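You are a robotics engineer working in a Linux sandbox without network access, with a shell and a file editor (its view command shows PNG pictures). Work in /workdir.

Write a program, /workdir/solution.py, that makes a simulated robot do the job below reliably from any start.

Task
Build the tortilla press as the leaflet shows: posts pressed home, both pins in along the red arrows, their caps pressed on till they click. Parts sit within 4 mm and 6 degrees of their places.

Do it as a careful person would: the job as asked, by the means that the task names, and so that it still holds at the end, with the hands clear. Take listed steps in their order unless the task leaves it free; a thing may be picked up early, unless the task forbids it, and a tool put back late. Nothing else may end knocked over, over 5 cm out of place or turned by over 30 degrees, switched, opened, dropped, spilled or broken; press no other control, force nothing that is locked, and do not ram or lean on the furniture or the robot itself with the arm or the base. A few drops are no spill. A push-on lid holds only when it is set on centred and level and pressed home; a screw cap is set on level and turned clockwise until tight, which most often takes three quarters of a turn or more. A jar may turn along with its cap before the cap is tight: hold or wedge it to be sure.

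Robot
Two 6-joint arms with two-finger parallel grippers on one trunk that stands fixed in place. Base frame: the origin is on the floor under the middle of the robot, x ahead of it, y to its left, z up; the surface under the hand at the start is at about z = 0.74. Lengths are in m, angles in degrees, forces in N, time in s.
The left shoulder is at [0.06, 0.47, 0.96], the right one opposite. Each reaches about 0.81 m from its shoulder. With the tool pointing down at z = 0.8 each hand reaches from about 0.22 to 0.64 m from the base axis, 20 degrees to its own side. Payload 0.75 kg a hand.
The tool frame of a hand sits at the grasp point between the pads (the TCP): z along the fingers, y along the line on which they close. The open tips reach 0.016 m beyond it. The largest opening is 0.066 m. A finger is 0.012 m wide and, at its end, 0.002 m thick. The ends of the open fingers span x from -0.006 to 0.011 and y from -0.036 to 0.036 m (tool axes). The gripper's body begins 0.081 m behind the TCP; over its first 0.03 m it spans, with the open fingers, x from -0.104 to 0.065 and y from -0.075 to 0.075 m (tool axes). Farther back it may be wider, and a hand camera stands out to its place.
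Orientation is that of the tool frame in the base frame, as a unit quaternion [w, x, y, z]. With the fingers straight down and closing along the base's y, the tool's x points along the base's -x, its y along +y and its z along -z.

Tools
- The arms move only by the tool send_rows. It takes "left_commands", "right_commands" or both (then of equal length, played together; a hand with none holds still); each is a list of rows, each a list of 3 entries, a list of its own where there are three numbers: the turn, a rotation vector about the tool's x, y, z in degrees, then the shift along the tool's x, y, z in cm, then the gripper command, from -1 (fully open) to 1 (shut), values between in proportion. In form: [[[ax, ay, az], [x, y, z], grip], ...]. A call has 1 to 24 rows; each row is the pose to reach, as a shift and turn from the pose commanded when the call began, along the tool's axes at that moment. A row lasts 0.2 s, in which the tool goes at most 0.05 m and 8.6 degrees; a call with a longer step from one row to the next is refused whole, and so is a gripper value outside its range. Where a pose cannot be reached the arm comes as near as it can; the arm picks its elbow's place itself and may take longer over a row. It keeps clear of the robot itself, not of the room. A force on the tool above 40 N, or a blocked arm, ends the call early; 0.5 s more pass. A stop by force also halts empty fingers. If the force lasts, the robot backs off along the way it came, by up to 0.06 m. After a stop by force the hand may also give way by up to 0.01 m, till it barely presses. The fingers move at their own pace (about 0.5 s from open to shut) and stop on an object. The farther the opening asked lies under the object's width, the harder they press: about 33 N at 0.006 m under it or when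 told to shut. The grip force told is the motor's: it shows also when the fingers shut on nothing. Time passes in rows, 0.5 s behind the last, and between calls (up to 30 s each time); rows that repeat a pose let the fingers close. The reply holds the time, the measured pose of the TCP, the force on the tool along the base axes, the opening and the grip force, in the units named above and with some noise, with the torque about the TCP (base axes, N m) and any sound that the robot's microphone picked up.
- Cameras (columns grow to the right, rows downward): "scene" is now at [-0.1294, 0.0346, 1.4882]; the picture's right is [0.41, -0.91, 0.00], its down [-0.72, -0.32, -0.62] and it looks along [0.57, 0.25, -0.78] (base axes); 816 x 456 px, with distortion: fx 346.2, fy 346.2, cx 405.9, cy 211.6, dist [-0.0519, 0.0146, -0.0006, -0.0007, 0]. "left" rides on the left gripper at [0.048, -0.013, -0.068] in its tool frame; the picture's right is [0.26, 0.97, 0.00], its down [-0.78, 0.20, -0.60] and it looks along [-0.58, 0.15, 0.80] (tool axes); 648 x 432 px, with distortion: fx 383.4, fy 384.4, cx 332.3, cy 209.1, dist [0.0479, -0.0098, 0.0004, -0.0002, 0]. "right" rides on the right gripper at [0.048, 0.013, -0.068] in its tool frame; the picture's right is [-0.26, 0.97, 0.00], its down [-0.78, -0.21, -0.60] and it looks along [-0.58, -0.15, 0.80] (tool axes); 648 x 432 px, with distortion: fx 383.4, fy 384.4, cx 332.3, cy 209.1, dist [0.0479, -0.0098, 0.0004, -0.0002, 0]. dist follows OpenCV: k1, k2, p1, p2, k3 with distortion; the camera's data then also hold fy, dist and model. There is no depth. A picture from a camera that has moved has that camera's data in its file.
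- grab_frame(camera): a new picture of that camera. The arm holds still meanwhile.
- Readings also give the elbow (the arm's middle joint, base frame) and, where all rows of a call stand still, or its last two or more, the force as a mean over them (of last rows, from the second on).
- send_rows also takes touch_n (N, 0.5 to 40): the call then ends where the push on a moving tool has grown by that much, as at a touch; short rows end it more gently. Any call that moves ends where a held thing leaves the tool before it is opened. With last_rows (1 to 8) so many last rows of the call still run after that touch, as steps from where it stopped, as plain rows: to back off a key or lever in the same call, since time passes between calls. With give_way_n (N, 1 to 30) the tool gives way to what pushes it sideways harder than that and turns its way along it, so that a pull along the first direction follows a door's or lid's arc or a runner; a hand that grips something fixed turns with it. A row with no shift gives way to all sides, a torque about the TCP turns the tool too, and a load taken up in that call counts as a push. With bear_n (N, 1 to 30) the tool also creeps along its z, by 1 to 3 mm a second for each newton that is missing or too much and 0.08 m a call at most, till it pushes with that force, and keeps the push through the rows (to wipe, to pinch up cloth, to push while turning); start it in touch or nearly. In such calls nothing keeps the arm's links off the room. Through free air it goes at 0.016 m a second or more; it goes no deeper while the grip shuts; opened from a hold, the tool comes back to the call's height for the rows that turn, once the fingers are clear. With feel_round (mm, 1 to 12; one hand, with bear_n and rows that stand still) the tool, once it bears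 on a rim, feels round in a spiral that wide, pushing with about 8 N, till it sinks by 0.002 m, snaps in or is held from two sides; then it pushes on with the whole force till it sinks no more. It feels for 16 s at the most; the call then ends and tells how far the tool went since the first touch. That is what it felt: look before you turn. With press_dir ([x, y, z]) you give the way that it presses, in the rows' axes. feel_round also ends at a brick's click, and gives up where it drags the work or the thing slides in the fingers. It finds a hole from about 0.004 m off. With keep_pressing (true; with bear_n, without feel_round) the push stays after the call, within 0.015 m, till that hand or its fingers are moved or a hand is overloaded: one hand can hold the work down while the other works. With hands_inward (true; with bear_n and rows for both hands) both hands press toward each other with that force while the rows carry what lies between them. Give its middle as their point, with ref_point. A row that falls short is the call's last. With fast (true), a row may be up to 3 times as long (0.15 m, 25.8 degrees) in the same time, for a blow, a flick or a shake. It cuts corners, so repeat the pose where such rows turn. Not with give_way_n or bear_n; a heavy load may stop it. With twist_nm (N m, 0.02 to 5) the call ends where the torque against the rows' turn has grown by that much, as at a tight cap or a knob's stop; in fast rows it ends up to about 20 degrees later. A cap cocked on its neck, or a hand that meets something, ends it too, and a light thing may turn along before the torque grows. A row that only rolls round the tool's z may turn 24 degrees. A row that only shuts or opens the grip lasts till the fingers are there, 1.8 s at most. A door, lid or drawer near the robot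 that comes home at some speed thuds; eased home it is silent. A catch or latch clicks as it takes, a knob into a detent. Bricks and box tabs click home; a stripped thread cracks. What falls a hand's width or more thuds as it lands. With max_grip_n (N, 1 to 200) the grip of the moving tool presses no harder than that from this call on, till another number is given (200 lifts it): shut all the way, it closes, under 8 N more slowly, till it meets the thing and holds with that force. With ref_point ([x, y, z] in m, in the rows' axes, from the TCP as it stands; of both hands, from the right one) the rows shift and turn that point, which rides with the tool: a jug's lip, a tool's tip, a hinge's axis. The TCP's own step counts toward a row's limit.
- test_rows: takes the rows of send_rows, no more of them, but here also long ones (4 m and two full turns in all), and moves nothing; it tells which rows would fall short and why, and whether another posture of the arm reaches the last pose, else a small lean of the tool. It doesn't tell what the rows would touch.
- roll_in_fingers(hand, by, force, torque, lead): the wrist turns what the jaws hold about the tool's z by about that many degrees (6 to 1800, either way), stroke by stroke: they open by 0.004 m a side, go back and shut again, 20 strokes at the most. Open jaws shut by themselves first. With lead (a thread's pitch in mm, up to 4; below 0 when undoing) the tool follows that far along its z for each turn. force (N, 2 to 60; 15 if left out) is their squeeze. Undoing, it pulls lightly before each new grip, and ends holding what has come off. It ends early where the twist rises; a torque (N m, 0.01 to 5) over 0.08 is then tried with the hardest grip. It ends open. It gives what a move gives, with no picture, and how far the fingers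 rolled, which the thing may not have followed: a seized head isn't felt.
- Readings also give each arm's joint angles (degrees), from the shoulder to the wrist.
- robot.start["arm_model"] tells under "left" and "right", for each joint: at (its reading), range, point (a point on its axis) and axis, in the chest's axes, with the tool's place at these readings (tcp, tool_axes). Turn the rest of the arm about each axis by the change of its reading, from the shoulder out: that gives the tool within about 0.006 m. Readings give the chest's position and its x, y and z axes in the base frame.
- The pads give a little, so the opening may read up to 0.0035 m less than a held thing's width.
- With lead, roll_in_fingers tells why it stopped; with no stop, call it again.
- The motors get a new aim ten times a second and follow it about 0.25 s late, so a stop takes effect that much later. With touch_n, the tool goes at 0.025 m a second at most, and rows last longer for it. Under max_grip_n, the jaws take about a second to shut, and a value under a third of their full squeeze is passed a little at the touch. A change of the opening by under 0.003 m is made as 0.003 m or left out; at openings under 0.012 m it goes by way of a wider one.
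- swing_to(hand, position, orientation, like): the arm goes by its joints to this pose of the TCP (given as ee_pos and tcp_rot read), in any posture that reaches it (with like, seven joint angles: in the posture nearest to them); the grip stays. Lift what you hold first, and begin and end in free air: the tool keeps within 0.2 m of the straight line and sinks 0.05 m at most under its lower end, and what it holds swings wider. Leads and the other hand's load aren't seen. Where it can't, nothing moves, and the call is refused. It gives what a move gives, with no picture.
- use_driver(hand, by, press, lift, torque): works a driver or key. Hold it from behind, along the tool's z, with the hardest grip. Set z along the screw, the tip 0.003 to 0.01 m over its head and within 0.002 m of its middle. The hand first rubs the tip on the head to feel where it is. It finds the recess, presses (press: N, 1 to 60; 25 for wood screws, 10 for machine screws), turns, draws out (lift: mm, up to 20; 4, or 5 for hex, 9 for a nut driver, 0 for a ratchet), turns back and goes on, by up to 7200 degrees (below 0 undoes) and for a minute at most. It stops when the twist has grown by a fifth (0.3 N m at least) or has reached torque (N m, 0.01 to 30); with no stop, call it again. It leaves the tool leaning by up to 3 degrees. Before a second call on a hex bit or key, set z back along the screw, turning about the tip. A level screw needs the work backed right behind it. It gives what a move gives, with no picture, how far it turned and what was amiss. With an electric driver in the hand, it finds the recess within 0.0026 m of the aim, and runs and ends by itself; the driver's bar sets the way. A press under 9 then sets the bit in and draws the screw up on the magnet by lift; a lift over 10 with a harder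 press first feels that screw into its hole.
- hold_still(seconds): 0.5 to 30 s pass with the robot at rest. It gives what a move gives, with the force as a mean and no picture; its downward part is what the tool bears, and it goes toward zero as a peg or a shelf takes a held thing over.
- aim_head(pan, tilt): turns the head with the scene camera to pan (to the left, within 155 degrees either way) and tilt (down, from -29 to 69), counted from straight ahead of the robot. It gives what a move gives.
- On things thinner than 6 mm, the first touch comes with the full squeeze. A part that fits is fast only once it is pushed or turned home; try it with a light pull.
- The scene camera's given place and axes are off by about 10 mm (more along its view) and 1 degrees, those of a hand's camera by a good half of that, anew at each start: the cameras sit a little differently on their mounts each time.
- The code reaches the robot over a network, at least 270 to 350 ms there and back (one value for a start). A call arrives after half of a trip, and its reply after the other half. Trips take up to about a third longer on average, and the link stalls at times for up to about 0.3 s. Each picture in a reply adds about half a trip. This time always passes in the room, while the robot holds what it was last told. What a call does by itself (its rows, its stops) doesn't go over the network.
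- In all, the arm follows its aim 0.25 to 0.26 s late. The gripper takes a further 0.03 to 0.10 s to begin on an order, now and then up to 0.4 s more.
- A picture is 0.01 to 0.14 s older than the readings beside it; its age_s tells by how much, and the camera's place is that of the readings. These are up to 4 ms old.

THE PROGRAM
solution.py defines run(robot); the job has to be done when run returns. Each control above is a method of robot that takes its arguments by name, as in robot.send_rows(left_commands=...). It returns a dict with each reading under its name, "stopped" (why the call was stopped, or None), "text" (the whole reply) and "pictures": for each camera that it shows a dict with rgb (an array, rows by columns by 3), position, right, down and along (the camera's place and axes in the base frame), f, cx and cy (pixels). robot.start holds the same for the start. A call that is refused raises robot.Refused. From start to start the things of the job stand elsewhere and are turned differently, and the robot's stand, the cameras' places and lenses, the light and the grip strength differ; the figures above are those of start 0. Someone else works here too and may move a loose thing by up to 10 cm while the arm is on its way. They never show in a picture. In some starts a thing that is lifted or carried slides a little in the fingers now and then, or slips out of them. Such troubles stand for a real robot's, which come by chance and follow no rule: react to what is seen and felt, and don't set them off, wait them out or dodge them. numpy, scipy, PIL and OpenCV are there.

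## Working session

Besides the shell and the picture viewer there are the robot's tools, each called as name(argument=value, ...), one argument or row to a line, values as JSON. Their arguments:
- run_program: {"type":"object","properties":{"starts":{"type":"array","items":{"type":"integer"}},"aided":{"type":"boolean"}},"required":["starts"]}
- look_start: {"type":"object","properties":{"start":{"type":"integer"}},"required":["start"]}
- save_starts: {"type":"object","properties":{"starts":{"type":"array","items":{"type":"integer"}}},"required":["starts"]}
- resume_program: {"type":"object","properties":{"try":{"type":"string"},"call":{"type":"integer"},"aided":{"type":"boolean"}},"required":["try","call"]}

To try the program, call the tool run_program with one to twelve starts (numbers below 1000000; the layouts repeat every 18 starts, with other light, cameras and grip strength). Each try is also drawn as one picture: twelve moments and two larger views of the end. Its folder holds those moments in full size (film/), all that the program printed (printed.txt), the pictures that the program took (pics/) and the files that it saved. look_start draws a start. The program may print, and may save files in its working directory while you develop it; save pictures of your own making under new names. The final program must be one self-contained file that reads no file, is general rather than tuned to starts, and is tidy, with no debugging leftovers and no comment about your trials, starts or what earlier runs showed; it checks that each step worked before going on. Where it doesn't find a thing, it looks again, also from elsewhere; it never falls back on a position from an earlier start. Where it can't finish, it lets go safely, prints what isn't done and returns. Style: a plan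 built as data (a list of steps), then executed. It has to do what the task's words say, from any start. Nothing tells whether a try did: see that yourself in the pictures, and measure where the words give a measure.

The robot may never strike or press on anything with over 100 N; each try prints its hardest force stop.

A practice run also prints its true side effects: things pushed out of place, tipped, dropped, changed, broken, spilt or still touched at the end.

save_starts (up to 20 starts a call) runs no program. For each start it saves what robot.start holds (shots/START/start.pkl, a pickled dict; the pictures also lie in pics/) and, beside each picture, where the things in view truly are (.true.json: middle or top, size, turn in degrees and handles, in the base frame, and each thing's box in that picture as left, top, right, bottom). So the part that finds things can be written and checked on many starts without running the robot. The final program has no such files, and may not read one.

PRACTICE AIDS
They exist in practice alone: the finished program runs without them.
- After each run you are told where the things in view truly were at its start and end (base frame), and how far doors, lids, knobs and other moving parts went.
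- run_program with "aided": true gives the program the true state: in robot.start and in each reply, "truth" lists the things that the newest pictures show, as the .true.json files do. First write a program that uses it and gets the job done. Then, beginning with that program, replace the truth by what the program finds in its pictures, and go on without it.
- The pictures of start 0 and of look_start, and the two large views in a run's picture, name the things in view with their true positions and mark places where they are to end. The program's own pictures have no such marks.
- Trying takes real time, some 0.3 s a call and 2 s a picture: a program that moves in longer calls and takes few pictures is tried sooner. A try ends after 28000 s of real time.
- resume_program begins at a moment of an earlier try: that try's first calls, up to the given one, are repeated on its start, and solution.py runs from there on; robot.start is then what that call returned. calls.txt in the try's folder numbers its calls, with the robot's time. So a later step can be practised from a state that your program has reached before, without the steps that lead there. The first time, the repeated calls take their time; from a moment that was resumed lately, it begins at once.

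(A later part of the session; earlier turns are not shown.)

```bash
cd /workdir; ls; wc -l src/*; cat build.sh; cat src/c_arms.py
```

```text
build.sh
dev
pics
runs
shots
solution.py
src
start0
   116 src/a_geo.py
   198 src/b_shapes.py
   131 src/c_arms.py
   285 src/d_see.py
   130 src/e_find.py
   132 src/f_world.py
   282 src/g_rig.py
   356 src/h_look.py
   306 src/i_plan.py
   419 src/j_handle.py
   415 src/k_build.py
    70 src/l_job.py
  2840 total
#!/bin/bash
# usage: build.sh [extra dev files...]
cd /workdir
cat src/[a-z]_*.py | sed -E 's/^from [a-z]_[a-z]+ import \*$//' > /tmp/sol.py
for f in "$@"; do echo >> /tmp/sol.py; cat $f >> /tmp/sol.py; done
cp /tmp/sol.py solution.py; python3 -c "import ast;ast.parse(open('/workdir/solution.py').read())" && wc -l solution.py
from b_shapes import *

# ---------------------------------------------------------------- the arms

SIDES = {'left': -1, 'right': 1}
OTHER = {'left': 'right', 'right': 'left'}
UPPER, SKEW, FORE, REACH = np.hypot(0.3, 0.06), np.degrees(np.arctan2(0.3, 0.06)), 0.3, 0.1998
LOWEST, HIGHEST = np.array([[-170, -98, 21, -168, -99, -168], [170, 64, 168, 168, 120, 168]])
WIDEST = 0.066
# In tool axes: a finger's sections as x0, x1, y0, y1, z, and the boxes of the gripper's body as x0, x1, y, z0, z1.
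FINGER = [(-0.0004, 0.0098, 0.0, 0.001, 0.0158), (-0.018, 0.0195, 0.0047, 0.0233, -0.034),
          (-0.018, 0.0275, 0.0047, 0.036, -0.039), (-0.026, 0.033, 0.006, 0.040, -0.05),
          (-0.03, 0.033, 0.007, 0.041, -0.081)]
HOUSING = [(-0.035, 0.04, 0.075, -0.081, -0.111), (-0.104, -0.03, 0.035, -0.081, -0.14),
           (0.03, 0.066, 0.035, -0.056, -0.1), (-0.04, 0.04, 0.045, -0.111, -0.2)]


def shoulder(side):
    return np.array([0.06, -SIDES[side] * 0.47, 0.96])


def links(side, q):
    """Frames at the six joints and at the tool."""
    q, s = np.moveaxis(np.asarray(q, float), -1, 0), SIDES[side]
    frames = [pose(None, shoulder(side)) @ Rz(s * q[0])]
    for step in (Ry(q[1] - SKEW), shift(UPPER) @ Ry(q[2] - 90 + SKEW), shift(FORE) @ Rx(s * q[3]), Ry(q[4]),
                 Rx(s * q[5]), shift(REACH) @ Ry(90)):
        frames.append(frames[-1] @ step)
    return frames


def tool_at(side, q):
    return links(side, q)[-1]


def jacobian(side, q):
    """The tool's twist, in its own axes, for a radian of each joint."""
    frames, s = links(side, q), SIDES[side]
    axes = np.array([F[:3, :3] @ a for F, a in zip(frames, (s * Z, Y, Y, s * X, Y, s * X))])
    return adjoint(inv(frames[-1])) @ np.c_[np.cross([F[:3, 3] for F in frames[:6]], axes), axes].T


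def joints_for(side, T, flip):
    """Joint angles for tool poses, with the wrist bent one way (1) or the other (-1); NaN out of reach."""
    s = SIDES[side]
    wrist = T[..., :3, 3] - REACH * T[..., :3, 2] - shoulder(side)
    d = norm(wrist, axis=-1)
    azimuth = np.degrees(np.arctan2(wrist[..., 1], wrist[..., 0]))
    rise = np.degrees(np.arcsin(wrist[..., 2] / d))
    with np.errstate(invalid='ignore'):
        a, b = [np.degrees(np.arccos((u * u + d * d - v * v) / (2 * u * d))) for u, v in ((UPPER, FORE), (FORE, UPPER))]
    M = Ry(rise - b) @ Rz(-azimuth) @ T @ Ry(-90)
    return np.stack([s * azimuth, SKEW - rise - a, 90 - SKEW + a + b,
                     s * np.degrees(np.arctan2(flip * M[..., 1, 0], -flip * M[..., 2, 0])),
                     flip * np.degrees(np.arccos(np.clip(M[..., 0, 0], -1, 1))),
                     s * np.degrees(np.arctan2(flip * M[..., 0, 1], flip * M[..., 0, 2]))], -1)


def joints_near(side, T, q):
    both = np.stack([joints_for(side, T, flip) for flip in (1, -1)])
    both = q + wrap(both - q)
    return np.where((abs(both[0] - q).sum(-1) <= abs(both[1] - q).sum(-1))[..., None], both[0], both[1])


def finger_rings(opening, s):
    return [ring(x0, x1, s * (opening / 2 + y0), s * (opening / 2 + y1), z) for x0, x1, y0, y1, z in FINGER]


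def finger_shape(opening):
    """The outline of the fingertips, as the hand's own camera sees it."""
    shape = Shape()
    for s in (-1, 1):
        shape.loft(finger_rings(opening, s)[:2], BLACK, 0.001)
    shape.done().rows[:, 12] = ROUND
    shape.rows = shape.rows[shape.rows[:, 2] > -0.02]
    return shape


def housed(shape):
    for x0, x1, y, z0, z1 in HOUSING:
        shape.loft([ring(x0, x1, -y, y, z) for z in (z0, z1)], BLACK, 0.02)
    return shape.done()


@lru_cache(None)
def hand_shape(millimetres):
    shape = Shape()
    for s in (-1, 1):
        rings = finger_rings(millimetres / 1000, s)
        shape.loft(rings[:2], BLACK, 0.005).loft(rings[1:4], BLACK, 0.02).loft(rings[3:], BLACK, 0.02)
    points = np.vstack([housed(shape).points, shape.rows[:, :3]])
    tips = points[:, 2] > -0.03
    shape.skin = np.vstack([thin(points[tips], 0.005), thin(points[~tips], 0.02)])
    return shape


def hand(opening):
    return hand_shape(int(round(opening * 1000)))


def bar(x0, x1, y, z0, z1):
    return Shape().loft([ring(x0, x1, -y, y, z) for z in (z0, z1)], BLACK, 0.03).done()


LIMBS = {1: bar(0.08, UPPER + 0.03, 0.045, -0.04, 0.06), 2: bar(-0.03, FORE + 0.025, 0.042, -0.035, 0.035)}
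BULK = housed(Shape())
TRUNK = bar(-0.3, 0.188, 0.62, 0.6, 0.826)
AMPLE = 0.05


def arm_bodies(side, q, opening):
    """The hand and the limbs of an arm, as pairs of a pose and a shape."""
    frames = links(side, q)
    return [(frames[-1], hand(opening))] + [(frames[i], shape) for i, shape in LIMBS.items()]


def clearance(bodies, obstacles, floor=True):
    """The least room, up to AMPLE, between moving bodies (many poses each) and fixed ones."""
    least = np.full(len(bodies[0][0]), AMPLE)
    for T, shape in bodies:
        if floor:
            least = np.minimum(least, (shape.skin @ T[:, 2, :3].T + T[:, 2, 3]).min(0) - TABLE)
        for place, other in obstacles:
            rel = inv(place) @ T
            close = outside(move(rel, shape.middle), other.solids) < shape.radius + AMPLE
            near = np.flatnonzero(close & (least > -0.004))
            if len(near):
                rel = rel[near].astype(np.float32)
                least[near] = np.min([least[near], outside(move(rel, shape.skin), other.solids).min(1),
                                      outside(move(inv(rel), other.skin), shape.solids).min(1)], 0)
    return least
```

```bash
cd /workdir; cat src/i_plan.py
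```

```text
from h_look import *

# ---------------------------------------------------------------- choosing grasps and postures

TIP = 0.0158
ROUND_PARTS = ('pin', 'cap')
WEIGHT = {'plate': 5.0, 'lever': 1.0, 'pin': 0.65}
LEANS = 0, 15, -15, 30, -30, 50, -50


class Place(NamedTuple):
    """Where a part belongs on the base: it goes in along a way, for a stroke, led by a point of its own."""
    kind: str
    goal: np.ndarray
    way: np.ndarray
    stroke: float
    lead: tuple


class Grasps(NamedTuple):
    """Tool poses in a part's frame, with the width between the pads and a cost for each."""
    poses: np.ndarray
    widths: np.ndarray
    costs: np.ndarray

    def only(self, index):
        return Grasps(*(field[np.atleast_1d(index)] for field in self))


def pinches(point, closing, angles, depth, width, cost=0.0):
    """Grasps about a point, closing along an axis of the part, with the fingertips that far past the point."""
    angles, rolls = grid(angles, [0, 180])
    across = {'x': Rz(-90), 'y': Rz(0), 'z': Rx(90)}[closing]
    poses = pose(None, point) @ across @ Ry(angles) @ Rz(rolls) @ shift(-PAD[0], 0, depth - TIP)
    return Grasps(poses, np.full(len(poses), width), np.full(len(poses), cost))


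def joined(*sets):
    return Grasps(*map(np.concatenate, zip(*sets)))


def prods(face, azimuths):
    """Tool poses with the shut fingertips just off a face, whose z points into the part."""
    azimuths, tilts = grid(azimuths, [-30, -15, 0, 15, 30, 45])
    off = 0.001 + 0.005 * np.sin(np.radians(abs(tilts)))
    poses = face @ Rz(azimuths) @ shift(z=-off) @ Ry(tilts) @ shift(-PAD[0], 0, -TIP)
    return Grasps(poses, np.zeros(len(poses)), ((tilts - 10) / 30) ** 2)


def post_grasps(kind, width):
    top, around = POST_HEIGHT[kind], np.arange(0, 360, 15)
    return joined(pinches((0, 0, top - 0.018), 'y', around, 0.006, width),
                  pinches((0, 0, top - 0.028), 'y', around, 0.006, width, 0.2),
                  pinches((0, 0, 0.008), 'y', np.r_[0:121:15, 240:360:15], 0.006, width, 0.2),
                  pinches((0, 0, top - 0.029), 'x', around, 0.007, 0.02, 0.3))


GRASPS = {
    'short post': post_grasps('short post', 0.036),
    'tall post': post_grasps('tall post', 0.032),
    'plate': pinches((0, 0.006, 0.0305), 'x', np.arange(130, 231, 10), 0.007, 0.036),
    'lever': joined(*[pinches((0, y, 0.011), closing, np.r_[-45:46:15, 135:226:15] + turned, 0.007, width, cost)
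                      for y, cost in ((0.117, 0), (0.085, 0.6), (0.149, 0.6))
                      for closing, width, turned in (('x', 0.036, 0), ('z', 0.022, 90))]),
    'pin': joined(pinches((-0.008, 0, 0), 'y', np.arange(90, 181, 15), 0.005, 2 * KNOB),
                  pinches((0.044, 0, 0), 'y', np.arange(135, 226, 15), 0.005, 0.0098),
                  pinches((0.068, 0, 0), 'y', [180, 205, 230], 0.005, 0.0098, 1.0)),
    'cap': joined(pinches((0.011, 0, 0), 'y', [165, 180, 195], 0.004, 2 * KNOB),
                  pinches((0.011, 0, 0.002), 'y', [135, 150, 210, 225, 240, 255], 0.0045, 2 * KNOB),
                  pinches((0.013, 0, 0), 'y', [270], 0.005, 2 * KNOB)),
}
PRODS = {'pin': prods(shift(-HEAD) @ Ry(90), [0]), 'cap': prods(shift(CAP) @ Ry(-90), [0]),
         **{kind: prods(shift(z=top) @ Ry(180), np.arange(0, 360, 30)) for kind, top in POST_HEIGHT.items()}}
SPINS = Rx(np.arange(0, 360, 15))
SAME = {'pin': SPINS, 'cap': SPINS, 'plate': Rx([0]), 'lever': np.array([Rx(0), shift(z=0.022) @ Ry(180)]),
        'short post': Rz([0, 180]), 'tall post': Rz([0, 180])}
# How much wider than a part the fingers stand, and that at each of the stops on the way to pick it up or place it.
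OPEN_BY, LET_GO_BY = 0.016, 0.010
PICKING, PLACING = [OPEN_BY] * 3 + [0, 0], [0, 0, LET_GO_BY, LET_GO_BY]


def likest(kind, T, model):
    """Of the frames that describe a symmetric part at T, the one nearest to a model."""
    if kind in ROUND_PARTS:
        M = inv(T) @ model
        return T @ Rx(np.degrees(np.arctan2(M[2, 1] - M[1, 2], M[1, 1] + M[2, 2])))
    return min(T @ SAME.get(kind, Rx([0])), key=lambda frame: gap(frame, model)[1])


def nearest_goal(place, T):
    return likest(place.kind, place.goal, T)


def slant(grasps, place):
    """What it costs to push a pin or a cap with the fingers askew to it. A pin goes in by its head, best in view."""
    if place.kind not in ROUND_PARTS:
        return 0.0
    cost = 1.2 * (1 - grasps.poses[:, :3, 2] @ place.way)
    if place.kind == 'cap':
        return cost
    return np.where(move(grasps.poses, PAD)[:, 0] > 0.005, np.inf, cost + 0.5 * (grasps.poses[:, 0, 0] > 0.3))


def pressing(place, T):
    """What it costs to press a post with the tool at T: that takes aiming lower, but never into the robot's trunk."""
    if 'post' not in place.kind:
        return 0.0
    lower = shift(z=-np.array([0.02, 0.035, 0.055]))[:, None] @ T.reshape(-1, 4, 4)
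    room = clearance([(lower.reshape(-1, 4, 4), hand(0.036))], [(np.eye(4), TRUNK)], False)
    return 2.0 * (room < 0.003).reshape(3, *T.shape[:-2]).sum(0)


def strain(q):
    """How awkward postures are: near a joint's end, stretched out, or with the wrist straight."""
    margin = np.minimum(q - LOWEST, HIGHEST - q)
    cost = 2 * np.sum(np.clip(1 - margin / 16, 0, None) ** 2, -1)
    cost += (np.clip(60 - q[..., 2], 0, None) / 25) ** 2 + (np.clip(28 - abs(q[..., 4]), 0, None) / 14) ** 2
    return np.where((margin > 0.5).all(-1), cost, np.inf)


def pick_stops(T):
    """The tool's way to a grasp at T: hovering, close by, there, shut and lifted."""
    return np.stack([shift(z=0.03) @ T @ shift(z=-0.035), T @ shift(z=-0.022), T, T, shift(z=0.04) @ T])


def place_stops(T, way, stroke):
    """The tool's way to set a part in with the tool at T: hovering, entering, home and drawn back."""
    entering = pose(None, -(stroke + 0.003) * way) @ T
    return np.stack([pose(None, 0.025 * Z - 0.015 * way) @ entering, entering, T, T @ shift(z=-0.03)])


class Choice(NamedTuple):
    """For each of some grasps: the cost, the first posture, and which of the part's equivalent frames it is for."""
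    costs: np.ndarray
    postures: np.ndarray
    frames: np.ndarray


class Planner(Looker):
    """Works out how a part gets from where it is into a hand that can set it in its place."""

    def rough(self, side, stops):
        """Cost of paths of tool poses by the arm's postures alone, and those postures, for both bends of the wrist."""
        q = np.stack([joints_for(side, stops, flip) for flip in (1, -1)], 1)
        cost = strain(q - self.world.offsets[side]).max(0) + 0.25 * norm((q[0] - PARKED) * SWEEP, axis=-1)
        return np.where(np.isfinite(cost) & (abs(np.diff(q, axis=0)).max((0, -1), initial=0) < 45), cost, np.inf), q

    def rate(self, side, stops, openings, obstacles, extra=0.0, most=400):
        """Cost of paths of tool poses, all things considered, and the posture at the start of each."""
        costs, q = self.rough(side, stops)
        openings = np.broadcast_to(np.round(openings, 3), stops.shape[:2])
        low = (hand(0.03).skin @ stops[..., 2, :3, None] + stops[..., 2, 3, None, None]).min((0, 2, 3)) < TABLE - 0.003
        costs = np.where(low, np.inf, costs + extra)
        flips, paths = np.unravel_index(np.argsort(costs, None)[:min(most, np.isfinite(costs).sum())], costs.shape)
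        crowding = np.zeros(len(paths))
        for k in reversed(range(len(stops))):
            for opening in np.unique(openings[k, paths]):
                some = np.flatnonzero((openings[k, paths] == opening) & np.isfinite(crowding))
                if len(some):
                    bodies = arm_bodies(side, q[k, flips[some], paths[some]], opening)
                    above = clearance(bodies, [])
                    room = np.minimum(clearance(bodies, obstacles, False) - 0.008 * (k == 0 and len(stops) > 1),
                                      clearance([(bodies[0][0], BULK)], obstacles) - 0.009)
                    touching = np.minimum(room, above) < 0.001
                    crowded = np.where(touching, np.inf, 1.5 * np.clip(1 - room / 0.012, 0, None) ** 2)
                    crowding[some] = np.maximum(crowding[some], crowded)
        total = np.full(costs.shape, np.inf)
        total[flips, paths] = costs[flips, paths] + crowding
        return total.min(0), q[0, total.argmin(0), range(total.shape[1])]

    def choose(self, side, frames, grasps, stops, openings, obstacles, extra=0.0):
        """Rates each grasp on each of a part's equivalent frames and keeps the best frame for each."""
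        count = len(grasps.poses)
        paths = stops((frames[:, None] @ grasps.poses).reshape(-1, 4, 4))
        costs, q = self.rate(side, paths, np.tile(grasps.widths + np.array(openings)[:, None], len(frames)), obstacles,
                             np.broadcast_to(grasps.costs + extra, (len(frames), count)).ravel())
        best = costs.reshape(-1, count).argmin(0)
        return Choice(costs[best * count + range(count)], q[best * count + range(count)], best)

    def around(self, name):
        """The obstacles to plan with: the arms make way, and the part itself is meant to be touched."""
        return self.bodies([name, *SIDES])

    def picks(self, side, name, grasps, T=None):
        """Rates grasps for picking a part up where it lies, or at T."""
        T, kind = self.world.at(name) if T is None else T, KIT[name]
        frames = T @ (SPINS if kind in ROUND_PARTS else Rx([0]))
        if kind in ROUND_PARTS:
            frames = frames @ Rx(-np.degrees(np.arctan2(T[2, 1], T[2, 2])))
        tilt = angle((T @ grasps.poses)[:, :3, 2], -Z) * (kind in ('plate', 'lever'))
        choice = self.choose(side, frames, grasps, pick_stops, PICKING, self.around(name), (tilt / 50) ** 2)
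        return choice._replace(frames=frames[choice.frames])

    def placings(self, side, name, grasps, place):
        """Rates grasps for setting a part in its place."""
        base = self.world.at('base')
        way, frames = base[:3, :3] @ place.way, base @ place.goal @ SAME[place.kind]
        if place.kind in ROUND_PARTS:
            frames = pose(None, -0.004 * way) @ frames
        choice = self.choose(side, frames, grasps, lambda T: place_stops(T, way, place.stroke), PLACING,
                             self.around(name), slant(grasps, place) + pressing(place, frames[:, None] @ grasps.poses))
        return choice._replace(frames=SAME[place.kind][choice.frames])

    def holding(self, side):
        """The grasp that a hand has now, in each of the part's equivalent frames."""
        name = self.world.held(side)
        poses = inv(self.world.local[name] @ (Rx([0]) if KIT[name] in ROUND_PARTS else SAME[KIT[name]]))
        return Grasps(poses, np.full(len(poses), self.arms[side].opening), np.zeros(len(poses)))

    def inside_edge(self, points):
        """How far points lie inside the table's edge."""
        return np.minimum(points[..., :2] - self.table[0], self.table[1] - points[..., :2]).min(-1)

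    def free_spots(self, name, rest, keep_off):
        """Poses in which a part, resting so, could be set down on the table well clear of all else."""
        shape, wanted = self.world.shape(name), 0.014 if name == 'plate' else 0.028
        x, y, yaw = grid(np.arange(0.27, 0.62, 0.04), np.arange(-0.48, 0.49, 0.04), np.arange(0, 360, 30))
        spots = shift(x, y, TABLE) @ Rz(yaw) @ rest
        spots = spots[self.inside_edge(move(spots, shape.points)).min(1) > 0.025]
        spots = spots[self.rng.permutation(len(spots))[:900]]
        return spots[clearance([(spots, shape)], self.around(name) + list(keep_off), False) > wanted]

    def by_table(self, name, starts, ends, keep_off=(), anyhow=False):
        """The cheapest way of setting a part down for another grasp: cost, giver, its grasp, the spot and the posture.

        A cap is stood on its mouth, lest it roll. Where any way will do, a part may lie on another face or lean."""
        kind, choice = KIT[name], slice(None if anyhow else 1)
        rests = RESTS[kind][1::-1] if kind == 'cap' else RESTS[kind][choice]
        for rest in [lying(kind, Ry(lean) @ rest) for lean in LEANS[choice] for rest in rests]:
            cost, *how = self.by_spots(name, rest, self.free_spots(name, rest, keep_off), starts, ends)
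            if how:
                break
        return cost, *how

    def by_spots(self, name, rest, spots, starts, ends):
        """As by_table, for one way of resting and the given spots."""
        grasps = GRASPS[KIT[name]]
        if not len(spots):
            return (np.inf,)

        def cheapest(side, grasps, costs):
            """For each spot, roughly the least cost over the grasps that keep off the table."""
            above = clearance([(shift(z=TABLE) @ rest @ grasps.poses, hand(0.04))], []) > 0.001
            index = np.flatnonzero(above & np.isfinite(costs))
            index = index[np.argsort(costs[index])[:24]]
            T = (spots[:, None] @ grasps.poses[index]).reshape(1, -1, 4, 4)
            return (self.rough(side, T)[0].min(0).reshape(len(spots), -1) + costs[index]).min(1, initial=np.inf)

        giving = np.array([cheapest(side, *start) for side, start in starts.items()])
        total = giving.min(0) + np.min([cheapest(side, grasps, costs) for side, costs in ends.items()], 0)
        best = (np.inf,)
        for tried, i in enumerate(np.argsort(total + 0.3 * self.rng.random(len(spots)))[:40]):
            if total[i] < best[0] - 0.3 and (tried < 8 or best[0] > 6):
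                giver = list(starts)[giving[:, i].argmin()]
                held, costs = starts[giver]
                down = self.setting_down(giver, name, held, spots[i], costs)
                up = min((self.picks(side, name, grasps, spots[i]).costs + after).min() for side, after in ends.items())
                k = down.costs.argmin()
                if down.costs[k] + up < best[0]:
                    best = (down.costs[k] + up, giver, k, spots[i], down.postures[k])
        return best

    def setting_down(self, side, name, grasps, spot, extra=0.0):
        return self.choose(side, spot[None], grasps, lambda T: place_stops(T, -Z, 0.005), PLACING,
                           self.around(name), extra)

    def by_air(self, name, giver, held, costs, after):
        """The cheapest way of passing a part to the other hand: cost, the giver's grasp and posture, the taker's."""
        kind, taker, rng, count = KIT[name], OTHER[giver], self.rng, 250
        grasps, obstacles = GRASPS[kind], self.around(name)
        wanted = np.flatnonzero(np.isfinite(after))
        wanted = wanted[np.argsort(after[wanted])[:24]]
        spin, wanted = grid(np.arange(0, 360, 30) if kind in ROUND_PARTS else [0], wanted)
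        taking = Rx(spin) @ grasps.poses[wanted]
        where = shift(rng.uniform(0.33, 0.45, count), rng.uniform(-0.12, 0.12, count), rng.uniform(0.87, 0.94, count))
        azimuth, tilt, roll = (rng.uniform(*limits, count) for limits in ((20, 130), (80, 180), (0, 360)))
        tools = where @ Rz(SIDES[giver] * azimuth) @ Ry(tilt) @ Rz(roll)
        giving, giver_q = self.rate(giver, np.stack([tools, tools @ shift(z=-0.05)]), 0.05, obstacles, most=2 * count)
        usable, best, rated = np.flatnonzero(np.isfinite(giving)), (np.inf,), 0
        for g in np.argsort(costs)[:40]:
            if not costs[g] < best[0] or not len(wanted) or not len(usable) or rated > 7:
                break
            own, room = hand(held.widths[g] + LET_GO_BY), np.zeros(len(taking))
            for width in np.unique(grasps.widths[wanted]):
                some = grasps.widths[wanted] == width
                room[some] = np.min([clearance([(taking[some] @ shift(z=-back), hand(width + OPEN_BY))],
                                               [(held.poses[g] @ shift(z=-away), own)], False)
                                     for back, away in ((0, 0), (0.012, 0), (0.03, 0), (0, 0.015))], 0)
            fits = np.flatnonzero(room > 0.0025)
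            parts = tools[usable] @ inv(held.poses[g])
            T = (parts[:, None] @ taking[fits]).reshape(-1, 4, 4)
            crowding = 2 * np.clip(1 - room[fits] / 0.02, 0, None) ** 2
            extra = (giving[usable, None] + after[wanted[fits]] + crowding).ravel()
            if not len(T):
                continue
            rated += 1
            total, q = self.rate(taker, np.stack([T @ shift(z=-0.06), T]), 0.05, obstacles, extra + costs[g], 40)
            for i in np.argsort(total)[:min(12, np.isfinite(total).sum())]:
                a, t = usable[i // len(fits)], fits[i % len(fits)]
                arms = clearance(arm_bodies(taker, q[i][None], 0.05), arm_bodies(giver, giver_q[a], 0.05), False)[0]
                carried = clearance([(parts[[i // len(fits)]], SHAPES[kind])], obstacles)[0]
                if arms > 0.02 and carried > 0.025:
                    if total[i] < best[0]:
                        best = (total[i], g, giver_q[a], Rx(spin[t]), grasps.only(wanted[t]), q[i])
                    break
        return best
```

```bash
cd /workdir; cat src/j_handle.py
```

```text
from i_plan import *

# ---------------------------------------------------------------- handling parts

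SET_DOWN_COST, PASS_COST = 3.0, 3.5
AJAR = 0.03
BASE_SPOT, BASE_LEEWAY = np.array([0.385, -0.005]), np.array([0.02, 0.026])
WALL_GRASPS = pinches((0, 0, DECK - 0.005), 'x', np.arange(160, 201, 10), 0.007, 0.033)


def nearer_side(point):
    return min(SIDES, key=lambda side: norm(point - shoulder(side)))


def dragged(T, grip, shifts, steps=6):
    """Poses of the base while a point on it is drawn by each of the shifts, and the rest trails along."""
    path = [np.tile(T, (len(shifts), 1, 1))]
    for _ in range(steps):
        point = move(path[-1], grip)
        spin = np.cross(point - path[-1][:, :3, 3], shifts / steps)[:, 2] / (grip[:2] @ grip[:2] + 0.0095)
        path.append(pose(None, point + shifts / steps) @ Rz(np.degrees(spin)) @ pose(None, -point) @ path[-1])


class Handler(Planner):
    """Picks parts up, sets them down, passes them from hand to hand and slides them on the table."""

    def __init__(self, robot):
        super().__init__(robot)
        self.fitted = {}

    def confirm(self, side, name):
        """Makes sure with the hand's camera that a part is about where it is thought to be."""
        world, kind, picture = self.world, KIT[name], self.snap(side)
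        before, parent = world.at(name), world.parent[name]
        posts = [other for other in world.riders('base') if parent == 'base' and 'post' in other and other != name]
        parent_seen = parent in FLAT and any([self.spot(picture, other) for other in (parent, *posts)])
        seen = self.spot(picture, name)
        if parent is None and (seen is False or seen and kind not in ROUND_PARTS and picture.fits[name].share < 0.7):
            if self.find(picture, name, True):
                seen = True
                world.reframe(name, inv(world.at(name)) @ likest(kind, world.at(name), before))
        if seen is False and not (name in world.slack and parent_seen):
            self.lose_sight(name)
            raise Trouble(f'the {kind} is not where it was')
        distance, degrees = gap(before, world.at(name))
        if distance > 0.015 or degrees > 12:
            raise Trouble(f'the {kind} lies otherwise than expected')

    def lose_sight(self, name):
        """A loose part that isn't where it was thought to be has to be searched for anew."""
        if name not in ('base', *self.fitted.values()) and self.world.parent[name] not in SIDES:
            self.world.forget(name)

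    def close_on(self, side, name, grasp, posture):
        """Goes by way of a posture to a grasp on a thing and shuts the fingers on it."""
        world, G, width = self.world, grasp.poses[0], grasp.widths[0]
        self.set_grip(side, width + OPEN_BY)
        self.go(side, posture)
        self.confirm(side, name)
        self.line(side, world.at(name) @ G @ shift(z=-0.022))
        self.confirm(side, name)
        T = world.at(name) @ G
        self.line(side, T, 0.04, free=False)
        self.settle(side, T, PAD, within=0.0012, tries=2, free=False)
        self.set_grip(side, 0)
        least, most = -0.004, 0.005 if name == 'base' else 0.002
        if KIT[name] in ROUND_PARTS and width:
            least, most = -0.0022, 0.0002
        if not least < self.arms[side].opening - width < most:
            self.back_off(side, width + OPEN_BY)
            self.lose_sight(name)
            raise Trouble(f'the fingers did not close squarely on the {KIT[name]}')

    def hold(self, side, name, grasp):
        """From now on the part rides with the hand, squared up between the pads."""
        T, G, arm = self.world.at(name, side), grasp.poses[0], self.arms[side]
        point = move(T @ G, PAD)
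        T = pose(None, point * (1, 0, 1)) @ aligned(T[:3, :3] @ G[:3, 1], Y) @ pose(None, -point) @ T
        self.world.put(name, T, in_fingers(T, 1.5, 2.5) + spread(0.3, 0.3), side, KIT[name])
        arm.width, arm.weight = arm.opening, WEIGHT.get(KIT[name], 0.0)

    def back_off(self, side, opening):
        self.set_grip(side, opening)
        self.line(side, self.world.at(side) @ shift(z=-0.03), 0.04, free=False)
        self.line(side, shift(z=0.02) @ self.world.at(side), free=False)

    def let_go(self, side, onto=None):
        """Opens the hand on what it holds and draws back."""
        world, arm, name = self.world, self.arms[side], self.world.held(side)
        self.relax(side)
        world.attach(name, onto)
        world.loosen(name, level(world.at(name), 1, 0.7, 0.7, 0.7, world.shape(name).middle))
        arm.weight = 0.0
        self.back_off(side, arm.opening + LET_GO_BY)

    def pick(self, side, name, grasp, frame, posture):
        self.park(OTHER[side])
        self.world.reframe(name, inv(self.world.at(name)) @ frame)
        self.close_on(side, name, grasp, posture)
        self.hold(side, name, grasp)
        self.line(side, shift(z=0.045) @ self.world.at(side), free=False)
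        self.look(side, name)

    def set_down(self, side, name, spot, posture):
        """Sets a held part down at a spot on the table."""
        world = self.world
        self.park(OTHER[side])
        self.go(side, posture)
        self.look(side, name)
        T = spot @ inv(world.local[name])
        self.line(side, shift(z=0.006) @ T)
        self.line(side, shift(z=-0.001) @ T, 0.02, free=False, force=(self.arms[side].weight + 1.5) * Z)
        spot = pose(None, (world.at(name) - spot)[:3, 3] * (1, 1, 0)) @ spot
        self.let_go(side)
        world.put(name, spot, level(spot, 2, 3, 0.3, 0.3), None, KIT[name])
        self.confirm(side, name)

    def pass_over(self, giver, name, giver_posture, frame, grasp, posture):
        """One hand holds a part out and the other takes it."""
        world, taker = self.world, OTHER[giver]
        self.park(taker)
        self.go(giver, giver_posture)
        self.line(giver, tool_at(giver, giver_posture))
        self.look(giver, name)
        world.reframe(name, frame)
        self.close_on(taker, name, grasp, posture)
        self.hold(taker, name, grasp)
        self.arms[giver].weight = 0.0
        self.set_grip(giver, self.arms[giver].opening + LET_GO_BY)
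        self.line(giver, world.at(giver) @ shift(z=-0.05), 0.04)
        self.look(taker, name)

    def transfers(self, name, starts, ends):
        """The cheapest way to change a grasp: cost, the hand and grasp to begin with, and what to do once it is held.

        The starts give each hand's grasps and their costs; the ends give what each of the part's grasps then costs."""
        kind, options = KIT[name], [(np.inf, None, None, None)]
        if kind != 'pin':
            cost, *how = self.by_table(name, starts, ends)
            if how:
                side, g, spot, posture = how
                options.append((cost + SET_DOWN_COST, side, g, partial(self.set_down, side, name, spot, posture)))
        for side, (held, costs) in starts.items():
            if kind != 'plate' and OTHER[side] in ends:
                cost, *way = self.by_air(name, side, held, costs, ends[OTHER[side]])
                if way:
                    options.append((cost + PASS_COST, side, way[0], partial(self.pass_over, side, name, *way[1:])))
        return min(options, key=lambda option: option[0])

    def stepping_stones(self, grasps, ends):
        """Costs of grasps to go by where no single change leads to a wanted one: those that leave room for it."""
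        pads = move(grasps.poses, PAD)
        room = norm(pads[:, None] - pads[np.isfinite(list(ends.values())).any(0)], axis=-1).max(1)
        return {side: 3 * self.rng.random(len(pads)) + 100 * np.clip(0.03 - room, 0, None) for side in SIDES}

    def held_by(self, name, G):
        """Describes a held part by the one of its equivalent frames in which the tool is at G."""
        self.world.reframe(name, inv(G @ self.world.local[name]))

    def pick_for(self, names, ends):
        """Picks up one of the named parts, so that it gets most easily to one of the wanted grasps."""
        grasps = GRASPS[KIT[names[0]]]
        self.make_out(names)
        free = self.world.empty_hands()
        picks = {(name, side): self.picks(side, name, grasps) for name in names for side in free}
        options = [((choice.costs + ends[side]).min(), name, side, (choice.costs + ends[side]).argmin())
                   for (name, side), choice in picks.items() if side in ends]
        ease = {name: min(picks[name, side].costs.min() for side in free) for name in names}
        name = min(names, key=ease.get)
        if min(options, default=[np.inf])[0] > 5.5:
            if ease[name] > 4.5 and self.draw_in(name):
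                return
            cost, side, g, _ = self.transfers(name, {side: (grasps, picks[name, side].costs) for side in free}, ends)
            options.append((cost, name, side, g))
            options += [(picks[name, side].costs.min() + 30, name, side, picks[name, side].costs.argmin())
                        for side in free]
        cost, name, side, g = min(options, key=lambda option: option[0])
        if np.isfinite(cost):
            self.pick(side, name, grasps.only(g), picks[name, side].frames[g], picks[name, side].postures[g])
        elif not self.make_room(name):
            raise Trouble(f'there is no way to pick up the {KIT[name]}')

    def bring(self, names, place, sides):
        """Gets one of the named parts into one of the hands, held so that it can be set in its place."""
        world, grasps = self.world, GRASPS[place.kind]
        ends = {side: self.placings(side, names[0], grasps, place).costs for side in sides}
        if not any(np.isfinite(costs).any() for costs in ends.values()):
            raise Trouble(f'the place for the {place.kind} is out of reach')
        for rounds in range(9):
            name = next((name for name in names if world.parent[name] in SIDES), None)
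            if not name:
                self.pick_for(names, ends)
                continue
            side, held = world.parent[name], self.holding(world.parent[name])
            choice = self.placings(side, name, held.only(0), place)
            direct = choice.costs[0] if side in sides else np.inf
            if direct > 6 + rounds:
                starts = {side: (held, held.costs)}
                cost, _, g, how = self.transfers(name, starts, ends)
                if not np.isfinite(min(cost, direct)):
                    cost, _, g, how = self.transfers(name, starts, self.stepping_stones(grasps, ends))
                if cost < direct - rounds:
                    self.held_by(name, held.poses[g])
                    how()
                    continue
            if np.isfinite(direct):
                return side, name, choice.postures[0]
        raise Trouble(f'there is no way to get a good hold of the {place.kind}')

    def fingertip_places(self, side, name):
        """Tool poses with the shut pads on top of a lying part, the easiest first, and their costs."""
        T, shape = self.world.at(name), self.world.shape(name)
        size = np.ptp(shape.points, axis=0)
        along, near, azimuth, tilt = grid([0, -0.3, 0.3], [0, 0.009], np.arange(0, 360, 15), [-20, 0, 20, 35, 44, 50])
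        points = move(T, shape.middle + along[:, None] * size * (size == size.max()))
        points += near[:, None] * unit(shoulder(side) - points) * (KIT[name] not in ROUND_PARTS)
        points[:, 2] = move(T, shape.points)[:, 2].max() + 0.005 * np.sin(np.radians(abs(tilt)))
        # Only the pads have grip: the hand leans so that they touch, and not the bare side of the fingers.
        touches = pose(None, points) @ Rz(azimuth) @ Ry(180 - tilt) @ Rz(180) @ shift(-PAD[0], 0, -TIP)
        extra = 3 * abs(along) + 200 * near + self.rng.random(len(tilt))
        stops = np.stack([shift(z=0.04) @ touches, touches])
        costs = self.rate(side, stops, [[AJAR], [0]], self.around(name), extra, len(tilt))[0]
        best = np.argsort(costs)[:min(30, np.isfinite(costs).sum())]
        return touches[best], extra[best]

    def useful_shifts(self, side, name):
        """Shifts by which a part can slide on the table, and how hard it would then be to pick up."""
        T, shape = self.world.at(name), self.world.shape(name)
        middle, obstacles = move(T, shape.middle), self.around(name)
        heading, length = grid(np.arange(0, 360, 15), [0.04, 0.08, 0.13])
        shifts = move(Rz(heading), X) * length[:, None]
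        room = np.array([clearance([(pose(None, share * shifts) @ T, shape)], obstacles, False)
                         for share in np.linspace(0, 1, 9)])
        inside = self.inside_edge(middle + shifts)
        fine = (room[1:] > np.clip(room[0] - 0.002, -0.001, 0.006)).all(0)
        fine &= inside > min(self.inside_edge(middle) - 0.001, 0.025)
        costs = 25 * np.clip(norm((middle + shifts - shoulder(side))[:, :2], axis=1) - 0.5, 0, None) + 8 * length
        costs += 80 * np.clip(0.03 - room[-1], 0, None) + 40 * np.clip(0.04 - inside, 0, None)
        picks = [self.picks(side, name, GRASPS[KIT[name]], pose(None, 0.85 * v) @ T).costs.min() for v in shifts[fine]]
        return shifts[fine], costs[fine] + np.minimum(picks, 6)

    def tipping(self, name, touches, shifts):
        """What it costs to draw a part by a point so near its leading edge that it would rather tip than slide."""
        points = move(self.world.at(name), self.world.shape(name).points)
        outline = ConvexHull(points[:, :2]).equations
        lowest_edge = PAD[0] * (1 - np.sign(touches[:, 2, 0].round(2)))
        bearing = move(touches @ shift(lowest_edge, 0, TIP), np.zeros(3)) + 0.6 * np.ptp(points[:, 2]) * unit(shifts)
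        return 600 * np.clip((bearing[:, :2] @ outline[:, :2].T + outline[:, 2]).max(1) + 0.003, 0, 0.012)

    def draw_in(self, name):
        """Slides a part that lies too far off or too close to others, with a fingertip on its top."""
        world, shape, T = self.world, self.world.shape(name), self.world.at(name)
        options = []
        for side in world.empty_hands() if world.parent[name] is None else ():
            touches, awkward = self.fingertip_places(side, name)
            shifts, costs = self.useful_shifts(side, name) if len(touches) else ((), ())
            if len(shifts):
                t, s = grid(range(len(touches)), range(len(shifts)))
                drawn = [pose(None, share * shifts[s]) @ touches[t] for share in (0, 0.5, 1)]
                extra = awkward[t] + costs[s] + self.tipping(name, touches[t], shifts[s])
                costs, postures = self.rate(side, np.stack([shift(z=0.04) @ touches[t], *drawn]),
                                            [[AJAR], [0], [0], [0]], self.around(name), extra)
                i = costs.argmin()
                options.append((costs[i], side, touches[t[i]], shifts[s[i]], postures[i]))
        cost, *how = min(options, key=lambda option: option[0], default=[np.inf])
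        if not np.isfinite(cost):
            return False
        side, touch, way, posture = how
        self.park(OTHER[side])
        self.set_grip(side, AJAR)
        self.go(side, posture)
        self.confirm(side, name)
        self.set_grip(side, 0)
        touch = pose(None, move(world.at(name), shape.middle) - move(T, shape.middle)) @ touch
        self.line(side, shift(z=0.005) @ touch)
        self.settle(side, shift(z=0.005) @ touch, within=0.0015, tries=2)
        self.line(side, touch, free=False, force=8 * Z)
        self.line(side, pose(None, way) @ touch, 0.04, free=False, force=8 * Z - 4 * unit(way))
        self.line(side, shift(z=0.05) @ world.at(side), free=False)
        self.set_grip(side, AJAR)
        T = pose(None, 0.85 * way) @ world.at(name)
        world.put(name, T, level(T, 12, 10, 0.3, 0.3, shape.middle), None, KIT[name])
        picture = self.snap(side)
        if not (self.spot(picture, name) and picture.fits[name].share > 0.75 or self.find(picture, name, True)):
            self.lose_sight(name)
            raise Trouble(f'the {KIT[name]} did not come along')
        return True

    # -- bringing the base to where both hands reach all round it

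    def off_centre(self, T):
        return T[..., :2, 3] - (max(BASE_SPOT[0], self.table[0, 0] + 0.118), BASE_SPOT[1])

    def base_cost(self, T):
        return np.sum((self.off_centre(T) / BASE_LEEWAY) ** 2, -1) + (T[..., 0, 0] * SOCKET_Y / BASE_LEEWAY[1]) ** 2

    def loose_parts(self):
        return [name for name in self.world.kind if name not in (*FLAT, 'plate') and self.world.parent[name] is None]

    def base_grips(self):
        """Ways to hold the base: by the wall between two empty sockets, or by a post that stands in it."""
        world, grips = self.world, []
        for y in (-SOCKET_Y, SOCKET_Y):
            posts = [name for name in world.riders('base') if 'post' in name and world.local[name][1, 3] * y > 0]
            by_posts = [(name, world.local[name], GRASPS[KIT[name]]) for name in posts]
            grips += by_posts or [('base', shift(y=y), WALL_GRASPS)]
        return [(name, T[:3, 3], grasps._replace(poses=T @ grasps.poses)) for name, T, grasps in grips]

    def best_slide(self, rating, ignore=()):
        """The slide of the base that is rated best: its cost, its path, the hand, the grasp and the first posture."""
        world, shape = self.world, SHAPES['base']
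        T, obstacles = world.at('base'), self.bodies(['base', *world.riders('base'), *ignore, *SIDES])
        posts = [(world.at(name), world.shape(name)) for name in self.loose_parts()
                 if 'post' in name and name not in ignore]
        shifts = np.c_[tuple(grid(np.arange(-0.18, 0.1, 0.015), np.arange(-0.12, 0.121, 0.015), [0]))]
        options, now = [], rating(T[None])[0]
        for name, point, grasps in self.base_grips():
            paths = dragged(T, point, shifts)
            costs = rating(paths[-1]) + 10 * norm(shifts, axis=1)
            some = np.flatnonzero((costs < now - 0.8) & (paths[-1, :, 0, 3] > min(T[0, 3], self.table[0, 0] + 0.11)))
            for bodies, wanted in [(obstacles, 0.012)] + [([post], 0.032) for post in posts]:
                if len(some):
                    room = np.array([clearance([(path[some], shape)], bodies, False) for path in paths])
                    some = some[(room[1:] > np.clip(room[0] - 0.001, 0, wanted)).all(0)]
            options += [(costs[i], paths[:, i], name, grasps) for i in some[np.argsort(costs[some])][:40:4]]
        for cost, path, name, grasps in sorted(options, key=lambda option: option[0]):
            def stops(at):
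                end = path[-1] @ inv(T) @ at
                return np.concatenate([pick_stops(at)[:3], [end, end @ shift(z=-0.03)]])

            around = self.bodies([name, *ignore, *SIDES])
            choices = {side: self.choose(side, T[None], grasps, stops, [OPEN_BY] * 5, around)
                       for side in world.empty_hands()}
            side = min(choices, key=lambda side: choices[side].costs.min())
            g = choices[side].costs.argmin()
            if choices[side].costs[g] < 6:
                return cost, path, side, grasps.only(g), choices[side].postures[g]
        return (now,)

    def set_aside(self, name, keep_off):
        """Puts a part somewhere on the table that is clear of the given bodies."""
        grasps = GRASPS[KIT[name]]
        any_grasp = {side: grasps.costs for side in SIDES}
        if self.world.parent[name] not in SIDES:
            self.pick_for([name], any_grasp)
        side = self.world.parent[name]
        if side in SIDES:
            held = self.holding(side)
            _, *how = self.by_table(name, {side: (held, held.costs)}, any_grasp, keep_off, anyhow=True)
            if not how:
                raise Trouble(f'there is no room to set the {KIT[name]} aside')
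            self.held_by(name, held.poses[how[1]])
            self.set_down(side, name, *how[2:])

    def stand_aside(self, side):
        """Takes a hand out of the way; what it holds stays as level as it is."""
        if self.world.held(side):
            ahead = self.world.joints(side) * (0, 1, 1, 1, 1, 1)
            aside = pose(tool_at(side, ahead)[:3, :3], (0.45, -SIDES[side] * 0.37, 0.9))
            self.go(side, joints_near(side, aside, ahead))
        self.park(side)

    def slide_base(self, path, side, grasp, posture):
        """Draws the base along a path and looks where it and the other things then are."""
        world = self.world
        self.stand_aside(OTHER[side])
        self.close_on(side, 'base', grasp, posture)
        G = world.at(side, 'base')
        drag = -7 * unit((path[-1] @ G - path[0] @ G)[:3, 3])
        self.line(side, path[-1] @ G, 0.04, free=False, force=drag, via=path[1:-1] @ G)
        self.relax(side)
        T = world.at(side) @ inv(G)
        T = shift(T[0, 3], T[1, 3], TABLE) @ Rz(np.degrees(np.arctan2(T[1, 0], T[0, 0])))
        world.put('base', T, level(T, 3, 3, 0.3, 0.1, G[:3, 3]), None, 'base')
        self.back_off(side, grasp.widths[0] + LET_GO_BY)
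        self.look(side, 'base')
        self.take_stock()

    def centre_base(self, bearable=2.5):
        """Slides the base to the middle, after clearing away loose parts that are in its way."""
        world = self.world
        for _ in range(6):
            if self.base_cost(world.at('base')) < bearable:
                return
            self.find_missing()
            cost, *slide = self.best_slide(self.base_cost)
            loose = self.loose_parts() * (not any(map(world.held, SIDES)))
            free_cost, *free_slide = self.best_slide(self.base_cost, loose)
            if free_cost < cost - 2.5:
                swept = [(T, SHAPES['base']) for T in free_slide[0]]
                room = {name: clearance([(world.at(name)[None], world.shape(name))], swept, False)[0] for name in loose}
                self.set_aside(min(room, key=room.get), swept)
            elif slide:
                self.slide_base(*slide)
            else:
                return

    def lift_and_centre(self, name, place):
        """Where no hand can take a part straight to its place, one lifts it while the other centres the base."""
        world, grasps, base = self.world, GRASPS[place.kind], self.world.at('base')
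        if world.parent[name] in SIDES or self.base_cost(base) < 1:
            return
        direct = [self.picks(side, name, grasps).costs + self.placings(side, name, grasps, place).costs
                  for side in SIDES]
        if np.min(direct) > 6:
            world.local['base'] = shift(*(-0.6 * self.off_centre(base))) @ base
            ends = {side: self.placings(side, name, grasps, place).costs for side in SIDES}
            world.local['base'] = base
            self.pick_for([name], ends)
            self.centre_base(1)

    def make_room(self, name):
        """Slides the base away from a part that can't be got at beside it. Gives whether it did."""
        part = [(self.world.at(name), self.world.shape(name))]
        _, *slide = self.best_slide(lambda T: -200 * clearance([(T, SHAPES['base'])], part, False))
        if slide:
            self.slide_base(*slide)
        return bool(slide)
```

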